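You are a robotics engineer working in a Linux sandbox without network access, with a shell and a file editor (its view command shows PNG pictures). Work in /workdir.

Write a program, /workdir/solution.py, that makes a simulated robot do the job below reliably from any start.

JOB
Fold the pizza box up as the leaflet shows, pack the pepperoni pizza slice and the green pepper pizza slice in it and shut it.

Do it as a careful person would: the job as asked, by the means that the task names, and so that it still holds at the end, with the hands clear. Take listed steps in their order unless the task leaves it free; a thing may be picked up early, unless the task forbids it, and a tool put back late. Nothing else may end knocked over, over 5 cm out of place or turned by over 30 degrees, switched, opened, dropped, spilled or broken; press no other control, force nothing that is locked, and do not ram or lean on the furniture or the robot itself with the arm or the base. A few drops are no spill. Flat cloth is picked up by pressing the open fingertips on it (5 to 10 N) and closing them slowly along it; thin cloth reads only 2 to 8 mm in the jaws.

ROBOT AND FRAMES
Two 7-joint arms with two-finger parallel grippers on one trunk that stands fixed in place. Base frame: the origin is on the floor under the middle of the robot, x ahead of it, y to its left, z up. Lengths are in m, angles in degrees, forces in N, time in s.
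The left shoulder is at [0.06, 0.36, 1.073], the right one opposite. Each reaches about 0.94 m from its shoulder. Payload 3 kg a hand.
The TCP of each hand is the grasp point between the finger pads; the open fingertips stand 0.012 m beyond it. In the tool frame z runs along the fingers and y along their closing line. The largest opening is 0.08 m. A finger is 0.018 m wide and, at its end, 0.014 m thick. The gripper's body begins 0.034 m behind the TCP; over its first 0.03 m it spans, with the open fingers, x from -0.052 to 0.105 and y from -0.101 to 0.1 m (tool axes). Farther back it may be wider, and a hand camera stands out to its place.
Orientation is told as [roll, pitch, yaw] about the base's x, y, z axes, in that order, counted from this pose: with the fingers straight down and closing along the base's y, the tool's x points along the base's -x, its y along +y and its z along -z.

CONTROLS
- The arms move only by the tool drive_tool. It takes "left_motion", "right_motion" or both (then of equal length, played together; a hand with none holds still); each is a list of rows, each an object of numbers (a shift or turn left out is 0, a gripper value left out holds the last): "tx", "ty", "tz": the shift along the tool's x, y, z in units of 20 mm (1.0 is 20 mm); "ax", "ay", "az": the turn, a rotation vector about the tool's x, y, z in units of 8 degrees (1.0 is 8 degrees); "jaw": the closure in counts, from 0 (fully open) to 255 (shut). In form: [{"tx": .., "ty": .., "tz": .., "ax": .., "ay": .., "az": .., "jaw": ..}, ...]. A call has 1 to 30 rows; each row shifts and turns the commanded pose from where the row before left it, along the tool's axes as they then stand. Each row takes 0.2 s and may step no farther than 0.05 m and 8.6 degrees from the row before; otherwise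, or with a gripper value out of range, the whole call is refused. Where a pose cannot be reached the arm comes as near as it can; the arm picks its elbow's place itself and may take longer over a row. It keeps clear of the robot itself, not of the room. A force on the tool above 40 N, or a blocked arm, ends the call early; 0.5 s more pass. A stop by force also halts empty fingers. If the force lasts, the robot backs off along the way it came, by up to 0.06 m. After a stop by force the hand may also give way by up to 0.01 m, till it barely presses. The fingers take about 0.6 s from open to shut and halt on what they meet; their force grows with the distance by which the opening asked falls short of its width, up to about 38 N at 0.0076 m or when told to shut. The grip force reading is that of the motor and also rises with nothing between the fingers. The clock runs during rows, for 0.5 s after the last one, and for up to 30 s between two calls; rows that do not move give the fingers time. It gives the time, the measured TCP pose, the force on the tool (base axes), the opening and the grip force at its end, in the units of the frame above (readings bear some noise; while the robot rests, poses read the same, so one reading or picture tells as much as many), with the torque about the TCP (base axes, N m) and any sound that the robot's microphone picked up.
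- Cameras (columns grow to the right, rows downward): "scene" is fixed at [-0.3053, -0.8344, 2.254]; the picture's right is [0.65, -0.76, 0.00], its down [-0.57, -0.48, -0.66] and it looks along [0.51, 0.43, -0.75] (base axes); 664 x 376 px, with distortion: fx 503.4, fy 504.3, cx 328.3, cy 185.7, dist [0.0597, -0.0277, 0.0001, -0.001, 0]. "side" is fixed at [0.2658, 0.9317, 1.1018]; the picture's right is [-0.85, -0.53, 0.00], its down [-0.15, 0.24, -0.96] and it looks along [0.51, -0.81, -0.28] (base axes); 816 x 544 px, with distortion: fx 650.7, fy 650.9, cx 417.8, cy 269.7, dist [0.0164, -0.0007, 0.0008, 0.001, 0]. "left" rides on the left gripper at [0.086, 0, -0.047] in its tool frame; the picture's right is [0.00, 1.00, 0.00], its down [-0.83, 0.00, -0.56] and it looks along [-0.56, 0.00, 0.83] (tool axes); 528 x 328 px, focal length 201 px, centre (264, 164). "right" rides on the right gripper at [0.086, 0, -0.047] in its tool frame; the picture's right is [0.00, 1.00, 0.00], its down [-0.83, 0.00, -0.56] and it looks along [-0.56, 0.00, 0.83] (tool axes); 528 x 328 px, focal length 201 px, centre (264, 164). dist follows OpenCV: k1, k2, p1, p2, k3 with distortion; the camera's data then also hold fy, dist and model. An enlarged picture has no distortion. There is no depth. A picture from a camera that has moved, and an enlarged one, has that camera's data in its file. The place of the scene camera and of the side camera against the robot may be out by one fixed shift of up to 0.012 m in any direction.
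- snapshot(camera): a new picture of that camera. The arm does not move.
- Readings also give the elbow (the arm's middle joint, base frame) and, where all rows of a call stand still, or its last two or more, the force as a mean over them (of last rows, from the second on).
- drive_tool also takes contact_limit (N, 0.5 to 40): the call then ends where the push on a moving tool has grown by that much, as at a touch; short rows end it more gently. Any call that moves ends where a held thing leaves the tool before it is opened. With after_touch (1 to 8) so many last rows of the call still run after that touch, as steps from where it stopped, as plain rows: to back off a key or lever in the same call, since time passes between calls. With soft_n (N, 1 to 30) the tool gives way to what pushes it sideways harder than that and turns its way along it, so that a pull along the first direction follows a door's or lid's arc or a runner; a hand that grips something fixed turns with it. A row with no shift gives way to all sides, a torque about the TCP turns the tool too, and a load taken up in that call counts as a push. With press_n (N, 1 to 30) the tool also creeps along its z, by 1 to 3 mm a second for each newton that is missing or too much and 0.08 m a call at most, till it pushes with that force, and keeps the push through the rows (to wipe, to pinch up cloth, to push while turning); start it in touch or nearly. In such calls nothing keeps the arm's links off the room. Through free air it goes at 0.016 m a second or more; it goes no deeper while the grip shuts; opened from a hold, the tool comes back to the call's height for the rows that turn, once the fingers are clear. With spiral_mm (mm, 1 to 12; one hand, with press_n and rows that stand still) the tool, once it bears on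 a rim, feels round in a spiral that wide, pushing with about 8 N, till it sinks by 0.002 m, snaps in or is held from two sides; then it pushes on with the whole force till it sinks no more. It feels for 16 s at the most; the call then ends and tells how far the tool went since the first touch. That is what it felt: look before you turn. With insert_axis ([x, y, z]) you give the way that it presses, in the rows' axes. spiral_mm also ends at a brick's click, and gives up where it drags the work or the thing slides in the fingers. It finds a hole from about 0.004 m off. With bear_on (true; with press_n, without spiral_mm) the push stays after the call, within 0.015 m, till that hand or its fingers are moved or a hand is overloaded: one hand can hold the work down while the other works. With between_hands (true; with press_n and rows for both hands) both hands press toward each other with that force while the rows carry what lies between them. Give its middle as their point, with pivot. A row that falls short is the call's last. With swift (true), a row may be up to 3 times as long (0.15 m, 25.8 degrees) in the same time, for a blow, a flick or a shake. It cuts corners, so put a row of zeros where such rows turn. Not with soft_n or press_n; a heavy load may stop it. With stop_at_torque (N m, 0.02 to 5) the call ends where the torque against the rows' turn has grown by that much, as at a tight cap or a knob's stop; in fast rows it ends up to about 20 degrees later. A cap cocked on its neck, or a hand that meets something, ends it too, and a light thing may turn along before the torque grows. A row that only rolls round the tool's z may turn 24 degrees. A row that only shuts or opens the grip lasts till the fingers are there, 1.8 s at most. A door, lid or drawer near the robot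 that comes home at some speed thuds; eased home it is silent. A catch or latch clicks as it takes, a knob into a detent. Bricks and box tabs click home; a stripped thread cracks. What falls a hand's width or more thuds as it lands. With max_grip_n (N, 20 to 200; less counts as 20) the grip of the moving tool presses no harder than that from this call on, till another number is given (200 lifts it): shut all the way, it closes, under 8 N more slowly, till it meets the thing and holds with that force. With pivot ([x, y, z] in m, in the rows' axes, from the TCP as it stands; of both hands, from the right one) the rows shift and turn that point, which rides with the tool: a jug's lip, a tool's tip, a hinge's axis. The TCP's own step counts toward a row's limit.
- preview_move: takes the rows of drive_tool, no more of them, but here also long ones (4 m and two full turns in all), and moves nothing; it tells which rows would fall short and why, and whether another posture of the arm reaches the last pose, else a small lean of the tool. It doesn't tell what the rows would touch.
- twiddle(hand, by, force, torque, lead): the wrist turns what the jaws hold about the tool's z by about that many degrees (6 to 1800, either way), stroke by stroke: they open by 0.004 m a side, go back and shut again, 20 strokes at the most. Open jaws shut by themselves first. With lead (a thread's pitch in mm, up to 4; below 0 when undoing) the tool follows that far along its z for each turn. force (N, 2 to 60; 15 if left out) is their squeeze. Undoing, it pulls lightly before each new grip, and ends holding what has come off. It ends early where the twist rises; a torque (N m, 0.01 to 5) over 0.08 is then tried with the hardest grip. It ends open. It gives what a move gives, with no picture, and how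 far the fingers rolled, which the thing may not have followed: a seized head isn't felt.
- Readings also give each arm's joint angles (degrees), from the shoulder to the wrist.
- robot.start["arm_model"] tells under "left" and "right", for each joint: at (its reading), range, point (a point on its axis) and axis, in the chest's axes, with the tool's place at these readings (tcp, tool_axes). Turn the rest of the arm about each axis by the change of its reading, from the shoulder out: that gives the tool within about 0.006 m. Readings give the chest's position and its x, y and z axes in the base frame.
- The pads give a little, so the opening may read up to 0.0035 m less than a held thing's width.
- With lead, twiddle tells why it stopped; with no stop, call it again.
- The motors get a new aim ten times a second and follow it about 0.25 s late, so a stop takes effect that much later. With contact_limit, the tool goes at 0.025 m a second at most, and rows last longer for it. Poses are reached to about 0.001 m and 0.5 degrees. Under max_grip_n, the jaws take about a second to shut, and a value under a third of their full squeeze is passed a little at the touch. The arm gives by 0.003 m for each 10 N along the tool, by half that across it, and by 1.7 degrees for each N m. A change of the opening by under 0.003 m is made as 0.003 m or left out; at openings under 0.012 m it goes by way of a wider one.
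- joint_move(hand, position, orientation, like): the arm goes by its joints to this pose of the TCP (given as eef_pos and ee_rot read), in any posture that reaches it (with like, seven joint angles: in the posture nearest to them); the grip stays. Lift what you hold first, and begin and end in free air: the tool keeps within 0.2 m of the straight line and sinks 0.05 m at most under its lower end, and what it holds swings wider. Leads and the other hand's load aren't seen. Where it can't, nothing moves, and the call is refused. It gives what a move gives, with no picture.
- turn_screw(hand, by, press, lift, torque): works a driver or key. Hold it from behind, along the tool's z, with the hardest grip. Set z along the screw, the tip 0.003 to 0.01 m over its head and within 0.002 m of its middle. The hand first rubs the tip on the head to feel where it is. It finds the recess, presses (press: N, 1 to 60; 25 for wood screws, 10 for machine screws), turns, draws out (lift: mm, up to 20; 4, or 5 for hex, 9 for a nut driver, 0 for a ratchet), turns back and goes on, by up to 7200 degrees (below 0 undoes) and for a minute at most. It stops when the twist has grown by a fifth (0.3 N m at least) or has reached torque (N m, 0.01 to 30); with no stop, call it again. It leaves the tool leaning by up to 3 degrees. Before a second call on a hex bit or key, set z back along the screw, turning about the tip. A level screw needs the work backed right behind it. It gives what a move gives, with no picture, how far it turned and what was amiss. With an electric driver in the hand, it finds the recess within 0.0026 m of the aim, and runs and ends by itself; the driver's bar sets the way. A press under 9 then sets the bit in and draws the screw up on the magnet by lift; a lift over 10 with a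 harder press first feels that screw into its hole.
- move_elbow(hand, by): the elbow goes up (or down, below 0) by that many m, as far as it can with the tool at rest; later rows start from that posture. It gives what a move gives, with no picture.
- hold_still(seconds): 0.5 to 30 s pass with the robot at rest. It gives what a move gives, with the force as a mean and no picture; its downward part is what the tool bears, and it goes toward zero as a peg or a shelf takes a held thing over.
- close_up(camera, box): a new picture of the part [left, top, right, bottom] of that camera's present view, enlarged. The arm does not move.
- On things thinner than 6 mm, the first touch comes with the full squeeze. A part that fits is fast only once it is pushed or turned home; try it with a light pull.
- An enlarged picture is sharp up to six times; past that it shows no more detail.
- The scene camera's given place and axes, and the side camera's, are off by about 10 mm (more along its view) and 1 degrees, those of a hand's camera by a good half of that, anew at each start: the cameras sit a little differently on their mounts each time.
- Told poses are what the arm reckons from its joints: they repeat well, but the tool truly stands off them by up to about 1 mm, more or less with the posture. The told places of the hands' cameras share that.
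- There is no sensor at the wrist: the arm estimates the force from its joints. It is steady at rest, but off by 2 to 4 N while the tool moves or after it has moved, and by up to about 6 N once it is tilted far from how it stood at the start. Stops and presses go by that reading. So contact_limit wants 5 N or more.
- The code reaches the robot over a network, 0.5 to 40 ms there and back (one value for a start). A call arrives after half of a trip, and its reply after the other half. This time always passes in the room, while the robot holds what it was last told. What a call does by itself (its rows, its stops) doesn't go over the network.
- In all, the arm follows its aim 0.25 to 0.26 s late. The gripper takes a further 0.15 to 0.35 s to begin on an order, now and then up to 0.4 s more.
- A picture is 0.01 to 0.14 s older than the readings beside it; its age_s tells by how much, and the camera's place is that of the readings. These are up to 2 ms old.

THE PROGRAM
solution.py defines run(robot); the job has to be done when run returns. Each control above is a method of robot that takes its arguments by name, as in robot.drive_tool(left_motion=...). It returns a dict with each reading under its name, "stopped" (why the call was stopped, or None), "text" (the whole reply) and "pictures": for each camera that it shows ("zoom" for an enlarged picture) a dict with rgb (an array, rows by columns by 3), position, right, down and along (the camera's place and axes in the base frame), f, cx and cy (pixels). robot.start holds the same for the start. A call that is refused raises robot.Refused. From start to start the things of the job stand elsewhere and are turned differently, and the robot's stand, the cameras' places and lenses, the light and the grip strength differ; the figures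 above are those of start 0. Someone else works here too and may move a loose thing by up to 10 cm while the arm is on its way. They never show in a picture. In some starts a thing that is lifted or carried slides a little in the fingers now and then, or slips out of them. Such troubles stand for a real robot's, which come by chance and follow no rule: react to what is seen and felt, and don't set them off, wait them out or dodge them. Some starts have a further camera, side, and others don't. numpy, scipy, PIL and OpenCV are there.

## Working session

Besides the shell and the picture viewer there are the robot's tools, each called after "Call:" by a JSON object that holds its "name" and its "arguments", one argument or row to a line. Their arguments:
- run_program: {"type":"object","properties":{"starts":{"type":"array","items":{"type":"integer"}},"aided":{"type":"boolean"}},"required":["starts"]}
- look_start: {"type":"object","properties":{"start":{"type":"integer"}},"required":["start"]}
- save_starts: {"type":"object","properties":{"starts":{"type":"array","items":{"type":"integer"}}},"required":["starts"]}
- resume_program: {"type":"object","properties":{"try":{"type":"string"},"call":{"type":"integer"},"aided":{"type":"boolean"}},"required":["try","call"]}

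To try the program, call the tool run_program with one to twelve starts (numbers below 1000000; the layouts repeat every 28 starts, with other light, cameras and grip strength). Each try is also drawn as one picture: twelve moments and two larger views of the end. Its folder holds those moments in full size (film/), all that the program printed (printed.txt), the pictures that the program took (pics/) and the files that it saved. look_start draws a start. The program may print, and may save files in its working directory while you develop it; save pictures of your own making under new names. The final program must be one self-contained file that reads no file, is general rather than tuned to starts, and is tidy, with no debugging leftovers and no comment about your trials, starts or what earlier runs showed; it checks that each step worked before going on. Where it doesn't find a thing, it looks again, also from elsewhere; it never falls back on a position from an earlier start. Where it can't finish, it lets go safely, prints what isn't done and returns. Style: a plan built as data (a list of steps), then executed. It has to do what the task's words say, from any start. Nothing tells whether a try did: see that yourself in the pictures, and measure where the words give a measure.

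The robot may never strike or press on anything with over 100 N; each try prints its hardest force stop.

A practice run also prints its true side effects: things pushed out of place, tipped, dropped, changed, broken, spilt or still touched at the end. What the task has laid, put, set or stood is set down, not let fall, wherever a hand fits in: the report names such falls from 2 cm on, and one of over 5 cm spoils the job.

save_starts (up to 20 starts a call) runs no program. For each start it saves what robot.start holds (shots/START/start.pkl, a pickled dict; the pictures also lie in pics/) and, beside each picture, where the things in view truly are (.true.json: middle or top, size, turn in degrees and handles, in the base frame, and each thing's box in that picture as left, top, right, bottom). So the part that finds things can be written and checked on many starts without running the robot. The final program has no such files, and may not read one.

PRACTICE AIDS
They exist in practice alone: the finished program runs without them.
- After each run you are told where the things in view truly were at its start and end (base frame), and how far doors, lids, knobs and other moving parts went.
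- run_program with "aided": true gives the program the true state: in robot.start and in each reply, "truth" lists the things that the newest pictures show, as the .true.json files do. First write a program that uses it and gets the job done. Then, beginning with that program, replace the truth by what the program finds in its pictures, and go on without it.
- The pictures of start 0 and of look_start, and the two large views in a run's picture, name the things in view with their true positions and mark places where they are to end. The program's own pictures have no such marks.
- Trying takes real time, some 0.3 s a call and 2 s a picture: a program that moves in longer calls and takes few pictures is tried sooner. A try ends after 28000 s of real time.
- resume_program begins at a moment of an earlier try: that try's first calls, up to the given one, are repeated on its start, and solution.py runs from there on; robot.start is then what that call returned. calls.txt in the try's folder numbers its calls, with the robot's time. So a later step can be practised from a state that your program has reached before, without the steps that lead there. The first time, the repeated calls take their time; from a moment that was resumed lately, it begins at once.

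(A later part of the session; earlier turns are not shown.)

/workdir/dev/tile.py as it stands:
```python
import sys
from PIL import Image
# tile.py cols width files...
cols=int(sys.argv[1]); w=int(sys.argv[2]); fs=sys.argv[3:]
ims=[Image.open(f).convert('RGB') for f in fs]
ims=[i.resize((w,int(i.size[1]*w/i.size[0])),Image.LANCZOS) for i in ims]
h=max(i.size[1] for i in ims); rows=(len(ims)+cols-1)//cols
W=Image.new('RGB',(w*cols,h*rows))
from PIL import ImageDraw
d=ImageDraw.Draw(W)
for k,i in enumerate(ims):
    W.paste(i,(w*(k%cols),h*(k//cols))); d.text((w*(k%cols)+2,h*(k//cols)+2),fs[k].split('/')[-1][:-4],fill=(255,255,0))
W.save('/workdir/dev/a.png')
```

Call:
{"name": "run_program", "arguments": {
  "starts": [1028,1032,1033,1034,1035,1036,1037,1038,1039,1040,1041,1042]
}}

```text
start 1028: the program ran to its end; ended at 1133 s after 544 calls; force stops 0; side effects: none; picture: runs/122_start1028/film.png
truly, at the start (base frame, m): pizza box middle [0.64, 0.282, 0.741], turned 9.0 degrees; pepperoni pizza slice middle [0.783, -0.066, 0.761], turned -168.0 degrees; pizza box inside top [0.639, 0.284, 0.743], turned 9.0 degrees; green pepper pizza slice middle [0.809, -0.224, 0.761], turned -173.0 degrees; pizza box left back ear middle [0.506, 0.382, 0.741], turned to 0.0 degrees (shut 90.0, open 0.0); pizza box left side middle [0.525, 0.263, 0.741], turned to 0.0 degrees (shut 90.0, open 0.0); serving board middle [0.796, -0.145, 0.746], turned -171.0 degrees; pizza box left lid wing middle [0.497, 0.501, 0.741], turned to 0.0 degrees (shut 90.0, open 0.0); pizza box left front ear middle [0.545, 0.143, 0.741], turned to -0.0 degrees (shut 90.0, open 0.0); pizza box inner wall middle [0.668, 0.109, 0.741], turned to 0.0 degrees (shut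 90.0, open 0.0); pizza box back wall middle [0.62, 0.401, 0.741], turned to -0.0 degrees (shut 90.0, open 0.0); pizza box wall top middle [0.663, 0.136, 0.741], turned to -0.0 degrees (shut 90.0, open 0.0); pizza box lid middle [0.601, 0.515, 0.741], turned to 0.0 degrees (shut 90.0, open 0.0); pizza box front wall middle [0.659, 0.163, 0.741], turned to -0.0 degrees (shut 90.0, open 0.0)
truly, at the end (base frame, m): pizza box middle [0.621, 0.097, 0.741], turned 83.0 degrees; pepperoni pizza slice middle [0.652, 0.092, 0.752], turned 173.0 degrees; pizza box inside top [0.619, 0.097, 0.743], turned 83.0 degrees; green pepper pizza slice middle [0.574, 0.098, 0.752], turned 173.0 degrees
truly, parts that move: pizza box left back ear turns from 90 (shut) to 0 (open) degrees: 0 at the start, -9.7 to 144.5 on the way, 89.4 at the end; pizza box left side turns from 90 (shut) to 0 (open) degrees: 0 at the start, 0 to 139.2 on the way, 89.4 at the end; pizza box left lid wing turns from 90 (shut) to 0 (open) degrees: 0 at the start, 0 to 98.5 on the way, 87.6 at the end; pizza box left front ear turns from 90 (shut) to 0 (open) degrees: -0 at the start, -9.7 to 148.6 on the way, 89.6 at the end; pizza box inner wall turns from 90 (shut) to 0 (open) degrees: 0 at the start, 0 to 109.8 on the way, 99.2 at the end; pizza box back wall turns from 90 (shut) to 0 (open) degrees: -0 at the start, -0.3 to 90.5 on the way, 88.1 at the end; pizza box wall top turns from 90 (shut) to 0 (open) degrees: -0 at the start, -0 to 94.1 on the way, 79.8 at the end; pizza box lid turns from 90 (shut) to 0 (open) degrees: 0 at the start, -1.5 to 89.8 on the way, 89.8 at the end
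The pepperoni slice slipped from the jaws.
The box is folded, packed and shut.

start 1032: the program ran to its end; ended at 1109 s after 521 calls; force stops 0; side effects: none; picture: runs/122_start1032/film.png
truly, at the start (base frame, m): pizza box middle [0.616, 0.134, 0.741], turned -3.0 degrees; pepperoni pizza slice middle [0.591, -0.345, 0.761], turned 1.0 degrees; pizza box inside top [0.616, 0.136, 0.743], turned -3.0 degrees; green pepper pizza slice middle [0.598, -0.185, 0.761], turned -4.0 degrees; serving board middle [0.595, -0.265, 0.746], turned -2.0 degrees; pizza box back wall middle [0.622, 0.255, 0.741], turned to -0.0 degrees (shut 90.0, open 0.0); pizza box inner wall middle [0.607, -0.041, 0.741], turned to 0.0 degrees (shut 90.0, open 0.0); pizza box left back ear middle [0.507, 0.26, 0.741], turned to 0.0 degrees (shut 90.0, open 0.0); pizza box wall top middle [0.609, -0.014, 0.741], turned to -0.0 degrees (shut 90.0, open 0.0); pizza box left front ear middle [0.495, 0.017, 0.741], turned to -0.0 degrees (shut 90.0, open 0.0); pizza box left side middle [0.5, 0.14, 0.741], turned to 0.0 degrees (shut 90.0, open 0.0); pizza box right back ear middle [0.737, 0.249, 0.741], turned to 0.0 degrees (shut 90.0, open 0.0); pizza box right side middle [0.732, 0.128, 0.741], turned to 0.0 degrees (shut 90.0, open 0.0); pizza box lid middle [0.628, 0.37, 0.741], turned to 0.0 degrees (shut 90.0, open 0.0); pizza box front wall middle [0.61, 0.013, 0.741], turned to -0.0 degrees (shut 90.0, open 0.0); pizza box left lid wing middle [0.522, 0.378, 0.741], turned to 0.0 degrees (shut 90.0, open 0.0)
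truly, at the end (base frame, m): pizza box middle [0.585, 0.099, 0.741], turned 81.0 degrees; pepperoni pizza slice middle [0.54, 0.102, 0.752], turned -9.0 degrees; pizza box inside top [0.583, 0.099, 0.743], turned 81.0 degrees; green pepper pizza slice middle [0.616, 0.094, 0.752], turned -9.0 degrees
truly, parts that move: pizza box back wall turns from 90 (shut) to 0 (open) degrees: -0 at the start, -0.2 to 90.5 on the way, 88.5 at the end; pizza box inner wall turns from 90 (shut) to 0 (open) degrees: 0 at the start, 0 to 119.7 on the way, 98.9 at the end; pizza box left back ear turns from 90 (shut) to 0 (open) degrees: 0 at the start, -10.7 to 145.1 on the way, 89.5 at the end; pizza box wall top turns from 90 (shut) to 0 (open) degrees: -0 at the start, -0 to 81.2 on the way, 80.1 at the end; pizza box left front ear turns from 90 (shut) to 0 (open) degrees: -0 at the start, -10.8 to 146.8 on the way, 89.6 at the end; pizza box left side turns from 90 (shut) to 0 (open) degrees: 0 at the start, 0 to 139.7 on the way, 89.3 at the end; pizza box right back ear turns from 90 (shut) to 0 (open) degrees: 0 at the start, -8 to 144.4 on the way, 89.5 at the end; pizza box right side turns from 90 (shut) to 0 (open) degrees: 0 at the start, 0 to 138.4 on the way, 89.3 at the end
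The box is folded, packed and shut.

start 1033: the program ran to its end; ended at 1101 s after 531 calls; force stops 0; side effects: none; picture: runs/122_start1033/film.png
truly, at the start (base frame, m): pizza box middle [0.703, 0.151, 0.741], turned 0.0 degrees; pepperoni pizza slice middle [0.754, -0.128, 0.761], turned 89.0 degrees; pizza box inside top [0.703, 0.152, 0.743], turned 0.0 degrees; green pepper pizza slice middle [0.594, -0.118, 0.761], turned 84.0 degrees; pizza box left back ear middle [0.588, 0.271, 0.741], turned to 0.0 degrees (shut 90.0, open 0.0); pizza box left side middle [0.587, 0.151, 0.741], turned to 0.0 degrees (shut 90.0, open 0.0); pizza box left lid wing middle [0.597, 0.39, 0.741], turned to 0.0 degrees (shut 90.0, open 0.0); pizza box back wall middle [0.703, 0.271, 0.741], turned to -0.0 degrees (shut 90.0, open 0.0); pizza box left front ear middle [0.587, 0.028, 0.741], turned to -0.0 degrees (shut 90.0, open 0.0); serving board middle [0.674, -0.123, 0.746], turned 86.0 degrees; pizza box lid middle [0.703, 0.387, 0.741], turned to 0.0 degrees (shut 90.0, open 0.0); pizza box front wall middle [0.703, 0.03, 0.741], turned to -0.0 degrees (shut 90.0, open 0.0); pizza box inner wall middle [0.702, -0.025, 0.741], turned to 0.0 degrees (shut 90.0, open 0.0); pizza box wall top middle [0.702, 0.002, 0.741], turned to -0.0 degrees (shut 90.0, open 0.0); pizza box right back ear middle [0.818, 0.27, 0.741], turned to 0.0 degrees (shut 90.0, open 0.0); pizza box right side middle [0.818, 0.15, 0.741], turned to 0.0 degrees (shut 90.0, open 0.0)
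truly, at the end (base frame, m): pizza box middle [0.622, 0.109, 0.741], turned 85.0 degrees; pepperoni pizza slice middle [0.654, 0.104, 0.752], turned 176.0 degrees; pizza box inside top [0.62, 0.109, 0.743], turned 85.0 degrees; green pepper pizza slice middle [0.577, 0.11, 0.752], turned 176.0 degrees
truly, parts that move: pizza box left back ear turns from 90 (shut) to 0 (open) degrees: 0 at the start, -11.7 to 144.5 on the way, 89.4 at the end; pizza box left side turns from 90 (shut) to 0 (open) degrees: 0 at the start, 0 to 140.2 on the way, 89.4 at the end; pizza box left lid wing turns from 90 (shut) to 0 (open) degrees: 0 at the start, -0.1 to 98.9 on the way, 87.6 at the end; pizza box back wall turns from 90 (shut) to 0 (open) degrees: -0 at the start, -0.3 to 90.5 on the way, 88.1 at the end; pizza box left front ear turns from 90 (shut) to 0 (open) degrees: -0 at the start, -11.7 to 147 on the way, 89.6 at the end; pizza box lid turns from 90 (shut) to 0 (open) degrees: 0 at the start, -2.5 to 89.3 on the way, 89.3 at the end; pizza box front wall turns from 90 (shut) to 0 (open) degrees: -0 at the start, -0 to 90.5 on the way, 89.5 at the end; pizza box inner wall turns from 90 (shut) to 0 (open) degrees: 0 at the start, 0 to 112 on the way, 97.3 at the end
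The box is folded, packed and shut.

start 1034: the program ran to its end; ended at 1060 s after 504 calls; force stops 0; side effects: none; picture: runs/122_start1034/film.png
truly, at the start (base frame, m): pizza box middle [0.699, 0.179, 0.741], turned 38.0 degrees; pepperoni pizza slice middle [0.668, -0.2, 0.761], turned -60.0 degrees; pizza box inside top [0.698, 0.18, 0.743], turned 38.0 degrees; green pepper pizza slice middle [0.812, -0.128, 0.761], turned -65.0 degrees; pizza box back wall middle [0.625, 0.274, 0.741], turned to -0.0 degrees (shut 90.0, open 0.0); pizza box lid middle [0.554, 0.365, 0.741], turned to 0.0 degrees (shut 90.0, open 0.0); serving board middle [0.74, -0.164, 0.746], turned -63.0 degrees; pizza box right back ear middle [0.717, 0.344, 0.741], turned to 0.0 degrees (shut 90.0, open 0.0); pizza box right lid wing middle [0.636, 0.433, 0.741], turned to 0.0 degrees (shut 90.0, open 0.0); pizza box left back ear middle [0.534, 0.203, 0.741], turned to 0.0 degrees (shut 90.0, open 0.0); pizza box left lid wing middle [0.469, 0.303, 0.741], turned to 0.0 degrees (shut 90.0, open 0.0); pizza box lid flap middle [0.486, 0.453, 0.741], turned to 0.0 degrees (shut 90.0, open 0.0); pizza box right side middle [0.79, 0.249, 0.741], turned to 0.0 degrees (shut 90.0, open 0.0); pizza box left side middle [0.607, 0.108, 0.741], turned to 0.0 degrees (shut 90.0, open 0.0); pizza box left front ear middle [0.682, 0.011, 0.741], turned to -0.0 degrees (shut 90.0, open 0.0); pizza box front wall middle [0.773, 0.083, 0.741], turned to -0.0 degrees (shut 90.0, open 0.0)
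truly, at the end (base frame, m): pizza box middle [0.631, 0.09, 0.741], turned 86.0 degrees; pepperoni pizza slice middle [0.583, 0.091, 0.752], turned -4.0 degrees; pizza box inside top [0.629, 0.09, 0.743], turned 86.0 degrees; green pepper pizza slice middle [0.662, 0.085, 0.752], turned -5.0 degrees
truly, parts that move: pizza box back wall turns from 90 (shut) to 0 (open) degrees: -0 at the start, -0.7 to 90.5 on the way, 89.4 at the end; pizza box lid turns from 90 (shut) to 0 (open) degrees: 0 at the start, -1.5 to 88.9 on the way, 88.9 at the end; pizza box right back ear turns from 90 (shut) to 0 (open) degrees: 0 at the start, -11.3 to 141.9 on the way, 89.5 at the end; pizza box right lid wing turns from 90 (shut) to 0 (open) degrees: 0 at the start, 0 to 98.7 on the way, 87.6 at the end; pizza box left back ear turns from 90 (shut) to 0 (open) degrees: 0 at the start, -9.9 to 143.7 on the way, 89.5 at the end; pizza box left lid wing turns from 90 (shut) to 0 (open) degrees: 0 at the start, -0.2 to 99.4 on the way, 87.7 at the end; pizza box lid flap turns from 90 (shut) to 0 (open) degrees: 0 at the start, 0 to 113.2 on the way, 90.8 at the end; pizza box right side turns from 90 (shut) to 0 (open) degrees: 0 at the start, 0 to 140 on the way, 89.2 at the end
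The box is folded, packed and shut.

start 1035: the program ran to its end; ended at 1166 s after 572 calls; force stops 0; side effects: none; picture: runs/122_start1035/film.png
truly, at the start (base frame, m): pizza box middle [0.663, 0.161, 0.741], turned 3.0 degrees; pepperoni pizza slice middle [0.778, -0.101, 0.761], turned 121.0 degrees; pizza box inside top [0.663, 0.163, 0.743], turned 3.0 degrees; green pepper pizza slice middle [0.636, -0.175, 0.761], turned 116.0 degrees; pizza box left lid wing middle [0.546, 0.396, 0.741], turned to 0.0 degrees (shut 90.0, open 0.0); pizza box left back ear middle [0.542, 0.276, 0.741], turned to 0.0 degrees (shut 90.0, open 0.0); pizza box lid middle [0.652, 0.397, 0.741], turned to 0.0 degrees (shut 90.0, open 0.0); pizza box back wall middle [0.657, 0.282, 0.741], turned to -0.0 degrees (shut 90.0, open 0.0); pizza box lid flap middle [0.647, 0.508, 0.741], turned to 0.0 degrees (shut 90.0, open 0.0); serving board middle [0.707, -0.138, 0.746], turned 118.0 degrees; pizza box left side middle [0.547, 0.156, 0.741], turned to 0.0 degrees (shut 90.0, open 0.0); pizza box right lid wing middle [0.758, 0.405, 0.741], turned to 0.0 degrees (shut 90.0, open 0.0); pizza box right back ear middle [0.773, 0.286, 0.741], turned to 0.0 degrees (shut 90.0, open 0.0); pizza box left front ear middle [0.553, 0.034, 0.741], turned to -0.0 degrees (shut 90.0, open 0.0); pizza box inner wall middle [0.671, -0.014, 0.741], turned to 0.0 degrees (shut 90.0, open 0.0); pizza box wall top middle [0.67, 0.013, 0.741], turned to -0.0 degrees (shut 90.0, open 0.0)
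truly, at the end (base frame, m): pizza box middle [0.623, 0.118, 0.741], turned 83.0 degrees; pepperoni pizza slice middle [0.656, 0.115, 0.752], turned 173.0 degrees; pizza box inside top [0.621, 0.119, 0.743], turned 83.0 degrees; green pepper pizza slice middle [0.579, 0.121, 0.752], turned 173.0 degrees
truly, parts that move: pizza box left lid wing turns from 90 (shut) to 0 (open) degrees: 0 at the start, 0 to 98.6 on the way, 87.7 at the end; pizza box left back ear turns from 90 (shut) to 0 (open) degrees: 0 at the start, -14 to 142.8 on the way, 89.4 at the end; pizza box lid turns from 90 (shut) to 0 (open) degrees: 0 at the start, -1.7 to 91 on the way, 91 at the end; pizza box back wall turns from 90 (shut) to 0 (open) degrees: -0 at the start, -0.3 to 90.5 on the way, 87.2 at the end; pizza box lid flap turns from 90 (shut) to 0 (open) degrees: 0 at the start, -0.1 to 112.8 on the way, 88.3 at the end; pizza box left side turns from 90 (shut) to 0 (open) degrees: 0 at the start, 0 to 142.6 on the way, 89.5 at the end; pizza box right lid wing turns from 90 (shut) to 0 (open) degrees: 0 at the start, -0.3 to 99.3 on the way, 87.7 at the end; pizza box right back ear turns from 90 (shut) to 0 (open) degrees: 0 at the start, -11.2 to 145.1 on the way, 89.4 at the end
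The pepperoni slice slipped from the jaws.
The box is folded, packed and shut.

start 1036: the program ran to its end; ended at 1121 s after 533 calls; force stops 0; side effects: none; picture: runs/122_start1036/film.png
truly, at the start (base frame, m): pizza box middle [0.713, 0.284, 0.741], turned -180.0 degrees; pepperoni pizza slice middle [0.77, -0.177, 0.761], turned 80.0 degrees; pizza box inside top [0.713, 0.283, 0.743], turned -180.0 degrees; green pepper pizza slice middle [0.614, -0.141, 0.761], turned 75.0 degrees; serving board middle [0.692, -0.159, 0.746], turned 77.0 degrees; pizza box lid flap middle [0.714, -0.063, 0.741], turned to 0.0 degrees (shut 90.0, open 0.0); pizza box right side middle [0.597, 0.284, 0.741], turned to 0.0 degrees (shut 90.0, open 0.0); pizza box right back ear middle [0.598, 0.164, 0.741], turned to 0.0 degrees (shut 90.0, open 0.0); pizza box right lid wing middle [0.608, 0.045, 0.741], turned to 0.0 degrees (shut 90.0, open 0.0); pizza box lid middle [0.714, 0.048, 0.741], turned to 0.0 degrees (shut 90.0, open 0.0); pizza box right front ear middle [0.597, 0.407, 0.741], turned to -0.0 degrees (shut 90.0, open 0.0); pizza box back wall middle [0.713, 0.164, 0.741], turned to -0.0 degrees (shut 90.0, open 0.0); pizza box front wall middle [0.713, 0.405, 0.741], turned to -0.0 degrees (shut 90.0, open 0.0); pizza box wall top middle [0.713, 0.433, 0.741], turned to -0.0 degrees (shut 90.0, open 0.0); pizza box left lid wing middle [0.819, 0.045, 0.741], turned to 0.0 degrees (shut 90.0, open 0.0); pizza box inner wall middle [0.713, 0.46, 0.741], turned to 0.0 degrees (shut 90.0, open 0.0)
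truly, at the end (base frame, m): pizza box middle [0.633, 0.087, 0.741], turned 85.0 degrees; pepperoni pizza slice middle [0.664, 0.081, 0.752], turned 175.0 degrees; pizza box inside top [0.631, 0.087, 0.743], turned 85.0 degrees; green pepper pizza slice middle [0.587, 0.087, 0.752], turned 175.0 degrees
truly, parts that move: pizza box lid flap turns from 90 (shut) to 0 (open) degrees: 0 at the start, 0 to 112.6 on the way, 90.1 at the end; pizza box right side turns from 90 (shut) to 0 (open) degrees: 0 at the start, 0 to 139.4 on the way, 89.2 at the end; pizza box right back ear turns from 90 (shut) to 0 (open) degrees: 0 at the start, -10 to 142.3 on the way, 89.5 at the end; pizza box right lid wing turns from 90 (shut) to 0 (open) degrees: 0 at the start, 0 to 98.9 on the way, 87.6 at the end; pizza box lid turns from 90 (shut) to 0 (open) degrees: 0 at the start, -1.6 to 89.3 on the way, 89.3 at the end; pizza box right front ear turns from 90 (shut) to 0 (open) degrees: -0 at the start, -10.1 to 147.8 on the way, 89.6 at the end; pizza box back wall turns from 90 (shut) to 0 (open) degrees: -0 at the start, -0.2 to 90.5 on the way, 88.5 at the end; pizza box front wall turns from 90 (shut) to 0 (open) degrees: -0 at the start, -0.1 to 90.7 on the way, 89.5 at the end
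The box is folded, packed and shut.

start 1037: the program ran to its end; ended at 1137 s after 538 calls; force stops 0; side effects: none; picture: runs/122_start1037/film.png
truly, at the start (base frame, m): pizza box middle [0.642, 0.087, 0.741], turned -3.0 degrees; pepperoni pizza slice middle [0.618, -0.292, 0.761], turned -115.0 degrees; pizza box inside top [0.642, 0.088, 0.743], turned -3.0 degrees; green pepper pizza slice middle [0.759, -0.367, 0.761], turned -120.0 degrees; pizza box left side middle [0.526, 0.092, 0.741], turned to 0.0 degrees (shut 90.0, open 0.0); pizza box left back ear middle [0.532, 0.212, 0.741], turned to 0.0 degrees (shut 90.0, open 0.0); pizza box back wall middle [0.648, 0.207, 0.741], turned to -0.0 degrees (shut 90.0, open 0.0); pizza box left front ear middle [0.521, -0.03, 0.741], turned to -0.0 degrees (shut 90.0, open 0.0); pizza box left lid wing middle [0.548, 0.331, 0.741], turned to 0.0 degrees (shut 90.0, open 0.0); pizza box front wall middle [0.636, -0.034, 0.741], turned to -0.0 degrees (shut 90.0, open 0.0); pizza box lid middle [0.653, 0.323, 0.741], turned to 0.0 degrees (shut 90.0, open 0.0); pizza box wall top middle [0.635, -0.061, 0.741], turned to -0.0 degrees (shut 90.0, open 0.0); pizza box right side middle [0.757, 0.081, 0.741], turned to 0.0 degrees (shut 90.0, open 0.0); pizza box right back ear middle [0.763, 0.201, 0.741], turned to 0.0 degrees (shut 90.0, open 0.0); pizza box inner wall middle [0.633, -0.088, 0.741], turned to 0.0 degrees (shut 90.0, open 0.0); pizza box right front ear middle [0.751, -0.041, 0.741], turned to -0.0 degrees (shut 90.0, open 0.0)
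truly, at the end (base frame, m): pizza box middle [0.64, 0.099, 0.741], turned 86.0 degrees; pepperoni pizza slice middle [0.593, 0.098, 0.752], turned -4.0 degrees; pizza box inside top [0.638, 0.099, 0.743], turned 86.0 degrees; green pepper pizza slice middle [0.672, 0.093, 0.752], turned -4.0 degrees
truly, parts that move: pizza box left side turns from 90 (shut) to 0 (open) degrees: 0 at the start, 0 to 137.4 on the way, 89.2 at the end; pizza box left back ear turns from 90 (shut) to 0 (open) degrees: 0 at the start, -5.9 to 144.8 on the way, 89.5 at the end; pizza box back wall turns from 90 (shut) to 0 (open) degrees: -0 at the start, -0.2 to 90.5 on the way, 88.3 at the end; pizza box left front ear turns from 90 (shut) to 0 (open) degrees: -0 at the start, -6 to 146.7 on the way, 89.6 at the end; pizza box left lid wing turns from 90 (shut) to 0 (open) degrees: 0 at the start, -0.2 to 99.2 on the way, 87.6 at the end; pizza box front wall turns from 90 (shut) to 0 (open) degrees: -0 at the start, -0.1 to 90.8 on the way, 89.5 at the end; pizza box lid turns from 90 (shut) to 0 (open) degrees: 0 at the start, -2.7 to 90 on the way, 90 at the end; pizza box wall top turns from 90 (shut) to 0 (open) degrees: -0 at the start, -0 to 97.4 on the way, 81.2 at the end
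The box is folded, packed and shut.

start 1038: the program ran to its end; ended at 1104 s after 530 calls; force stops 0; side effects: none; picture: runs/122_start1038/film.png
truly, at the start (base frame, m): pizza box middle [0.731, 0.213, 0.741], turned -8.0 degrees; pepperoni pizza slice middle [0.679, -0.252, 0.761], turned -72.0 degrees; pizza box inside top [0.732, 0.215, 0.743], turned -8.0 degrees; green pepper pizza slice middle [0.833, -0.21, 0.761], turned -77.0 degrees; pizza box left side middle [0.617, 0.229, 0.741], turned to 0.0 degrees (shut 90.0, open 0.0); pizza box left back ear middle [0.633, 0.348, 0.741], turned to 0.0 degrees (shut 90.0, open 0.0); pizza box left front ear middle [0.601, 0.107, 0.741], turned to -0.0 degrees (shut 90.0, open 0.0); pizza box back wall middle [0.748, 0.333, 0.741], turned to -0.0 degrees (shut 90.0, open 0.0); pizza box left lid wing middle [0.659, 0.465, 0.741], turned to 0.0 degrees (shut 90.0, open 0.0); pizza box front wall middle [0.715, 0.094, 0.741], turned to -0.0 degrees (shut 90.0, open 0.0); pizza box wall top middle [0.712, 0.066, 0.741], turned to -0.0 degrees (shut 90.0, open 0.0); pizza box inner wall middle [0.708, 0.04, 0.741], turned to 0.0 degrees (shut 90.0, open 0.0); pizza box lid middle [0.763, 0.447, 0.741], turned to 0.0 degrees (shut 90.0, open 0.0); pizza box right side middle [0.846, 0.198, 0.741], turned to 0.0 degrees (shut 90.0, open 0.0); pizza box right back ear middle [0.862, 0.317, 0.741], turned to 0.0 degrees (shut 90.0, open 0.0); pizza box right front ear middle [0.829, 0.076, 0.741], turned to -0.0 degrees (shut 90.0, open 0.0)
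truly, at the end (base frame, m): pizza box middle [0.653, 0.057, 0.741], turned 87.0 degrees; pepperoni pizza slice middle [0.609, 0.055, 0.752], turned -3.0 degrees; pizza box inside top [0.652, 0.057, 0.743], turned 87.0 degrees; green pepper pizza slice middle [0.684, 0.054, 0.752], turned -3.0 degrees
truly, parts that move: pizza box left side turns from 90 (shut) to 0 (open) degrees: 0 at the start, 0 to 138.4 on the way, 89 at the end; pizza box left back ear turns from 90 (shut) to 0 (open) degrees: 0 at the start, -8.4 to 142.9 on the way, 89.5 at the end; pizza box left front ear turns from 90 (shut) to 0 (open) degrees: -0 at the start, -8.3 to 146.8 on the way, 89.6 at the end; pizza box back wall turns from 90 (shut) to 0 (open) degrees: -0 at the start, -0.2 to 90.5 on the way, 88.9 at the end; pizza box left lid wing turns from 90 (shut) to 0 (open) degrees: 0 at the start, 0 to 98.9 on the way, 87.5 at the end; pizza box front wall turns from 90 (shut) to 0 (open) degrees: -0 at the start, -0.1 to 89.9 on the way, 89.5 at the end; pizza box wall top turns from 90 (shut) to 0 (open) degrees: -0 at the start, -0 to 98.1 on the way, 80.9 at the end; pizza box inner wall turns from 90 (shut) to 0 (open) degrees: 0 at the start, 0 to 109.8 on the way, 98.1 at the end
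The box is folded, packed and shut.

start 1039: the program ran to its end; ended at 1150 s after 555 calls; force stops 0; side effects: none; picture: runs/122_start1039/film.png
truly, at the start (base frame, m): pizza box middle [0.7, 0.198, 0.741], turned -8.0 degrees; pepperoni pizza slice middle [0.737, -0.217, 0.761], turned -95.0 degrees; pizza box inside top [0.7, 0.2, 0.743], turned -8.0 degrees; green pepper pizza slice middle [0.896, -0.24, 0.761], turned -100.0 degrees; pizza box left side middle [0.585, 0.214, 0.741], turned to 0.0 degrees (shut 90.0, open 0.0); pizza box left back ear middle [0.602, 0.333, 0.741], turned to 0.0 degrees (shut 90.0, open 0.0); pizza box left front ear middle [0.569, 0.092, 0.741], turned to -0.0 degrees (shut 90.0, open 0.0); pizza box back wall middle [0.716, 0.318, 0.741], turned to -0.0 degrees (shut 90.0, open 0.0); pizza box front wall middle [0.684, 0.079, 0.741], turned to -0.0 degrees (shut 90.0, open 0.0); pizza box left lid wing middle [0.627, 0.45, 0.741], turned to 0.0 degrees (shut 90.0, open 0.0); pizza box wall top middle [0.68, 0.051, 0.741], turned to -0.0 degrees (shut 90.0, open 0.0); pizza box inner wall middle [0.676, 0.025, 0.741], turned to 0.0 degrees (shut 90.0, open 0.0); pizza box lid middle [0.732, 0.432, 0.741], turned to 0.0 degrees (shut 90.0, open 0.0); pizza box right side middle [0.815, 0.183, 0.741], turned to 0.0 degrees (shut 90.0, open 0.0); pizza box right back ear middle [0.83, 0.302, 0.741], turned to 0.0 degrees (shut 90.0, open 0.0); pizza box right front ear middle [0.798, 0.061, 0.741], turned to -0.0 degrees (shut 90.0, open 0.0)
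truly, at the end (base frame, m): pizza box middle [0.666, 0.046, 0.741], turned 82.0 degrees; pepperoni pizza slice middle [0.622, 0.049, 0.752], turned -8.0 degrees; pizza box inside top [0.664, 0.046, 0.743], turned 82.0 degrees; green pepper pizza slice middle [0.698, 0.042, 0.752], turned -8.0 degrees
truly, parts that move: pizza box left side turns from 90 (shut) to 0 (open) degrees: 0 at the start, 0 to 140.9 on the way, 89.2 at the end; pizza box left back ear turns from 90 (shut) to 0 (open) degrees: 0 at the start, -13.3 to 142.3 on the way, 89.5 at the end; pizza box left front ear turns from 90 (shut) to 0 (open) degrees: -0 at the start, -13.4 to 145.9 on the way, 89.6 at the end; pizza box back wall turns from 90 (shut) to 0 (open) degrees: -0 at the start, -0.3 to 90.5 on the way, 88.7 at the end; pizza box front wall turns from 90 (shut) to 0 (open) degrees: -0 at the start, -0.1 to 90.7 on the way, 89.5 at the end; pizza box left lid wing turns from 90 (shut) to 0 (open) degrees: 0 at the start, 0 to 98.6 on the way, 87.6 at the end; pizza box wall top turns from 90 (shut) to 0 (open) degrees: -0 at the start, -0 to 92.8 on the way, 79.6 at the end; pizza box inner wall turns from 90 (shut) to 0 (open) degrees: 0 at the start, 0 to 115.4 on the way, 99.4 at the end
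The box is folded, packed and shut.

start 1040: the program ran to its end; ended at 1213 s after 590 calls; force stops 0; side effects: none; picture: runs/122_start1040/film.png
truly, at the start (base frame, m): pizza box middle [0.681, 0.253, 0.741], turned 29.0 degrees; pepperoni pizza slice middle [0.693, -0.055, 0.761], turned -88.0 degrees; pizza box inside top [0.68, 0.255, 0.743], turned 29.0 degrees; green pepper pizza slice middle [0.853, -0.057, 0.761], turned -93.0 degrees; pizza box left lid wing middle [0.472, 0.41, 0.741], turned to 0.0 degrees (shut 90.0, open 0.0); pizza box left back ear middle [0.522, 0.301, 0.741], turned to 0.0 degrees (shut 90.0, open 0.0); pizza box lid middle [0.565, 0.459, 0.741], turned to 0.0 degrees (shut 90.0, open 0.0); pizza box back wall middle [0.622, 0.358, 0.741], turned to -0.0 degrees (shut 90.0, open 0.0); pizza box left side middle [0.58, 0.196, 0.741], turned to 0.0 degrees (shut 90.0, open 0.0); pizza box lid flap middle [0.511, 0.556, 0.741], turned to 0.0 degrees (shut 90.0, open 0.0); pizza box right lid wing middle [0.656, 0.514, 0.741], turned to 0.0 degrees (shut 90.0, open 0.0); pizza box right back ear middle [0.723, 0.414, 0.741], turned to 0.0 degrees (shut 90.0, open 0.0); pizza box right side middle [0.782, 0.31, 0.741], turned to 0.0 degrees (shut 90.0, open 0.0); pizza box left front ear middle [0.64, 0.09, 0.741], turned to -0.0 degrees (shut 90.0, open 0.0); pizza box front wall middle [0.74, 0.148, 0.741], turned to -0.0 degrees (shut 90.0, open 0.0)
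truly, at the end (base frame, m): pizza box middle [0.571, 0.12, 0.741], turned 86.0 degrees; pepperoni pizza slice middle [0.526, 0.123, 0.752], turned -4.0 degrees; pizza box inside top [0.569, 0.121, 0.743], turned 86.0 degrees; green pepper pizza slice middle [0.603, 0.114, 0.752], turned -4.0 degrees
truly, parts that move: pizza box left lid wing turns from 90 (shut) to 0 (open) degrees: 0 at the start, 0 to 99.2 on the way, 87.6 at the end; pizza box left back ear turns from 90 (shut) to 0 (open) degrees: 0 at the start, -10.7 to 142.7 on the way, 89.5 at the end; pizza box lid turns from 90 (shut) to 0 (open) degrees: 0 at the start, -1.5 to 89.5 on the way, 89.5 at the end; pizza box back wall turns from 90 (shut) to 0 (open) degrees: -0 at the start, -0.4 to 90.5 on the way, 88.5 at the end; pizza box left side turns from 90 (shut) to 0 (open) degrees: 0 at the start, 0 to 139.7 on the way, 89.4 at the end; pizza box lid flap turns from 90 (shut) to 0 (open) degrees: 0 at the start, -0.3 to 112.5 on the way, 89.9 at the end; pizza box right lid wing turns from 90 (shut) to 0 (open) degrees: 0 at the start, 0 to 99 on the way, 87.6 at the end; pizza box right back ear turns from 90 (shut) to 0 (open) degrees: 0 at the start, -8.3 to 141 on the way, 89.5 at the end
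The pepperoni slice slipped from the jaws.
The box is folded, packed and shut.

start 1041: the program ran to its end; ended at 1135 s after 534 calls; force stops 0; side effects: none; picture: runs/122_start1041/film.png
truly, at the start (base frame, m): pizza box middle [0.66, 0.252, 0.741], turned -19.0 degrees; pepperoni pizza slice middle [0.703, -0.234, 0.761], turned -13.0 degrees; pizza box inside top [0.661, 0.254, 0.743], turned -19.0 degrees; green pepper pizza slice middle [0.747, -0.08, 0.761], turned -18.0 degrees; serving board middle [0.725, -0.157, 0.746], turned -16.0 degrees; pizza box left back ear middle [0.591, 0.404, 0.741], turned to 0.0 degrees (shut 90.0, open 0.0); pizza box left side middle [0.551, 0.291, 0.741], turned to 0.0 degrees (shut 90.0, open 0.0); pizza box back wall middle [0.7, 0.366, 0.741], turned to -0.0 degrees (shut 90.0, open 0.0); pizza box left lid wing middle [0.64, 0.513, 0.741], turned to 0.0 degrees (shut 90.0, open 0.0); pizza box inner wall middle [0.602, 0.087, 0.741], turned to 0.0 degrees (shut 90.0, open 0.0); pizza box right front ear middle [0.729, 0.099, 0.741], turned to -0.0 degrees (shut 90.0, open 0.0); pizza box wall top middle [0.611, 0.113, 0.741], turned to -0.0 degrees (shut 90.0, open 0.0); pizza box left front ear middle [0.511, 0.175, 0.741], turned to -0.0 degrees (shut 90.0, open 0.0); pizza box lid middle [0.739, 0.475, 0.741], turned to 0.0 degrees (shut 90.0, open 0.0); pizza box front wall middle [0.62, 0.138, 0.741], turned to -0.0 degrees (shut 90.0, open 0.0); pizza box right back ear middle [0.809, 0.327, 0.741], turned to 0.0 degrees (shut 90.0, open 0.0)
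truly, at the end (base frame, m): pizza box middle [0.615, 0.109, 0.741], turned 85.0 degrees; pepperoni pizza slice middle [0.571, 0.109, 0.752], turned -5.0 degrees; pizza box inside top [0.614, 0.109, 0.743], turned 85.0 degrees; green pepper pizza slice middle [0.646, 0.103, 0.752], turned -5.0 degrees
truly, parts that move: pizza box left back ear turns from 90 (shut) to 0 (open) degrees: 0 at the start, -12.6 to 143.1 on the way, 89.4 at the end; pizza box left side turns from 90 (shut) to 0 (open) degrees: 0 at the start, 0 to 140.6 on the way, 89.5 at the end; pizza box back wall turns from 90 (shut) to 0 (open) degrees: -0 at the start, -0.4 to 90.5 on the way, 87.9 at the end; pizza box left lid wing turns from 90 (shut) to 0 (open) degrees: 0 at the start, -0.2 to 98.8 on the way, 87.7 at the end; pizza box inner wall turns from 90 (shut) to 0 (open) degrees: 0 at the start, 0 to 113.4 on the way, 98.8 at the end; pizza box right front ear turns from 90 (shut) to 0 (open) degrees: -0 at the start, -10.7 to 146.2 on the way, 89.6 at the end; pizza box wall top turns from 90 (shut) to 0 (open) degrees: -0 at the start, -0 to 93.6 on the way, 80.2 at the end; pizza box left front ear turns from 90 (shut) to 0 (open) degrees: -0 at the start, -12.6 to 146.9 on the way, 89.6 at the end
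The box is folded, packed and shut.

start 1042: the program ran to its end; ended at 1136 s after 578 calls; force stops 0; side effects: pepperoni pizza slice was let fall 4 cm into its place; picture: runs/122_start1042/film.png
truly, at the start (base frame, m): pizza box middle [0.691, 0.119, 0.741], turned 36.0 degrees; pepperoni pizza slice middle [0.704, -0.26, 0.761], turned -46.0 degrees; pizza box inside top [0.69, 0.121, 0.743], turned 36.0 degrees; green pepper pizza slice middle [0.825, -0.156, 0.761], turned -51.0 degrees; pizza box lid middle [0.551, 0.31, 0.741], turned to -0.0 degrees (shut 90.0, open 0.0); pizza box left lid wing middle [0.464, 0.25, 0.741], turned to 0.0 degrees (shut 90.0, open 0.0); pizza box back wall middle [0.619, 0.217, 0.741], turned to -0.0 degrees (shut 90.0, open 0.0); pizza box left back ear middle [0.526, 0.148, 0.741], turned to 0.0 degrees (shut 90.0, open 0.0); pizza box lid flap middle [0.486, 0.4, 0.741], turned to 0.0 degrees (shut 90.0, open 0.0); pizza box right lid wing middle [0.635, 0.375, 0.741], turned to 0.0 degrees (shut 90.0, open 0.0); pizza box right back ear middle [0.713, 0.285, 0.741], turned to 0.0 degrees (shut 90.0, open 0.0); pizza box left side middle [0.597, 0.051, 0.741], turned to 0.0 degrees (shut 90.0, open 0.0); pizza box left front ear middle [0.669, -0.048, 0.741], turned to -0.0 degrees (shut 90.0, open 0.0); pizza box right side middle [0.784, 0.188, 0.741], turned to 0.0 degrees (shut 90.0, open 0.0); serving board middle [0.764, -0.208, 0.746], turned -49.0 degrees
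truly, at the end (base frame, m): pizza box middle [0.629, 0.091, 0.741], turned 86.0 degrees; pepperoni pizza slice middle [0.63, -0.183, 0.749], turned -43.0 degrees; pizza box inside top [0.627, 0.092, 0.743], turned 86.0 degrees; green pepper pizza slice middle [0.825, -0.156, 0.761], turned -51.0 degrees; pizza box right lid wing middle [0.429, 0.202, 0.834], turned to 57.2 degrees (shut 90.0, open 0.0); pizza box lid flap middle [0.344, 0.11, 0.889], turned to 65.6 degrees (shut 90.0, open 0.0)
truly, parts that move: pizza box lid turns from 90 (shut) to 0 (open) degrees: -0 at the start, -2.3 to 5.6 on the way, -1.8 at the end; pizza box left lid wing turns from 90 (shut) to 0 (open) degrees: 0 at the start, -0.2 to 99.2 on the way, 57.5 at the end; pizza box back wall turns from 90 (shut) to 0 (open) degrees: -0 at the start, -0.2 to 90.4 on the way, 35.1 at the end; pizza box left back ear turns from 90 (shut) to 0 (open) degrees: 0 at the start, -12.5 to 142 on the way, 85.6 at the end; pizza box lid flap turns from 90 (shut) to 0 (open) degrees: 0 at the start, -0.2 to 112.7 on the way, 65.6 at the end; pizza box right lid wing turns from 90 (shut) to 0 (open) degrees: 0 at the start, 0 to 98.9 on the way, 57.2 at the end; pizza box right back ear turns from 90 (shut) to 0 (open) degrees: 0 at the start, -9.9 to 144.3 on the way, 85.6 at the end; pizza box left side turns from 90 (shut) to 0 (open) degrees: 0 at the start, 0 to 140.5 on the way, 90.1 at the end
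The pepperoni slice slipped from the jaws.
Could not pack one slice: the pepperoni slice has been moved.
The pepperoni slice slipped from the jaws.
The pepperoni slice slipped from the jaws.
The pepperoni slice slipped from the jaws.
The pepperoni slice slipped from the jaws.
The pepperoni slice slipped from the jaws.
Not done: pack one slice; pack the other slice; swing the lid over with its wings inside; shut the lid with its flap inside.
```

```bash
cd /workdir; sed -n '395,580p' runs/122_start1042/calls.txt | awk '{printf "%s %s %s; ", $1,$2,substr($4,1,1)}'; echo; python3 dev/tile.py 5 400 $(ls runs/122_start1042/pics/*right.png | tail -25)
```

```text
395 843.2 s; 396 846.5 d; 397 850.1 j; 398 851.4 d; 399 856.1 j; 400 857.8 d; 401 857.8 s; 402 860.9 d; 403 863.0 d; 404 864.1 d; 405 868.0 j; 406 870.7 d; 407 871.9 d; 408 874.4 d; 409 878.9 d; 410 887.4 h; 411 889.3 d; 412 891.1 d; 413 892.4 d; 414 893.6 d; 415 896.6 j; 416 898.1 d; 417 899.1 d; 418 900.8 d; 419 902.3 d; 420 903.4 d; 421 903.4 s; 422 906.1 d; 423 910.0 j; 424 911.4 d; 425 914.7 j; 426 915.9 d; 427 915.9 s; 428 919.3 d; 429 920.8 j; 430 923.0 d; 431 923.0 s; 432 925.7 d; 433 927.0 d; 434 927.7 d; 435 928.7 d; 436 929.8 d; 437 931.8 d; 438 933.3 h; 439 934.3 h; 440 935.4 h; 441 936.9 d; 442 938.9 d; 443 940.4 h; 444 944.5 d; 445 945.5 h; 446 946.6 h; 447 946.6 s; 448 948.8 d; 449 951.2 j; 450 953.5 d; 451 953.5 s; 452 957.0 d; 453 958.4 j; 454 960.3 d; 455 960.4 s; 456 963.0 d; 457 963.7 d; 458 965.2 d; 459 966.8 d; 460 968.7 d; 461 971.2 j; 462 974.4 j; 463 974.4 s; 464 978.7 j; 465 981.3 j; 466 982.4 d; 467 982.5 s; 468 985.6 d; 469 987.2 j; 470 989.3 d; 471 989.3 s; 472 991.9 d; 473 993.2 d; 474 994.0 d; 475 994.9 d; 476 996.0 d; 477 997.2 d; 478 998.0 d; 479 998.7 d; 480 1000.2 h; 481 1003.9 d;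 482 1004.9 h; 483 1006.0 h; 484 1006.0 s; 485 1008.2 d; 486 1010.0 j; 487 1011.5 d; 488 1011.5 s; 489 1014.7 d; 490 1016.3 j; 491 1018.2 d; 492 1018.2 s; 493 1021.0 d; 494 1022.4 d; 495 1023.1 d; 496 1024.0 d; 497 1025.1 d; 498 1026.4 d; 499 1027.1 d; 500 1027.8 d; 501 1029.4 h; 502 1033.1 d; 503 1034.1 h; 504 1035.1 h; 505 1035.1 s; 506 1037.4 d; 507 1039.2 j; 508 1040.8 d; 509 1040.8 s; 510 1043.8 d; 511 1045.3 j; 512 1047.2 d; 513 1047.2 s; 514 1049.6 d; 515 1051.0 d; 516 1051.7 d; 517 1052.6 d; 518 1053.7 d; 519 1055.1 d; 520 1055.8 d; 521 1056.5 d; 522 1058.0 h; 523 1061.7 d; 524 1062.8 h; 525 1063.8 h; 526 1063.8 s; 527 1065.9 d; 528 1067.6 j; 529 1069.1 d; 530 1069.1 s; 531 1072.2 d; 532 1073.7 j; 533 1075.8 d; 534 1075.9 s; 535 1078.4 d; 536 1079.7 d; 537 1080.5 d; 538 1081.4 d; 539 1082.5 d; 540 1083.8 d; 541 1084.5 d; 542 1085.2 d; 543 1086.7 h; 544 1087.8 h; 545 1088.8 h; 546 1092.5 d; 547 1093.5 h; 548 1094.5 h; 549 1094.5 s; 550 1096.8 d; 551 1099.2 j; 552 1101.5 d; 553 1101.5 s; 554 1104.5 d; 555 1106.0 j; 556 1107.9 d; 557 1107.9 s; 558 1110.2 d; 559 1111.5 d; 560 1112.3 d; 561 1113.2 d; 562 1114.3 d; 563 1115.5 d; 564 1116.2 d; 565 1116.9 d; 566 1118.5 h; 567 1119.5 h; 568 1120.5 h; 569 1124.2 d; 570 1125.2 h; 571 1126.2 h; 572 1126.3 s; 573 1127.1 d; 574 1127.8 d; 575 1129.4 d; 576 1130.9 d; 577 1132.8 d; 578 1136.4 j; 
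```

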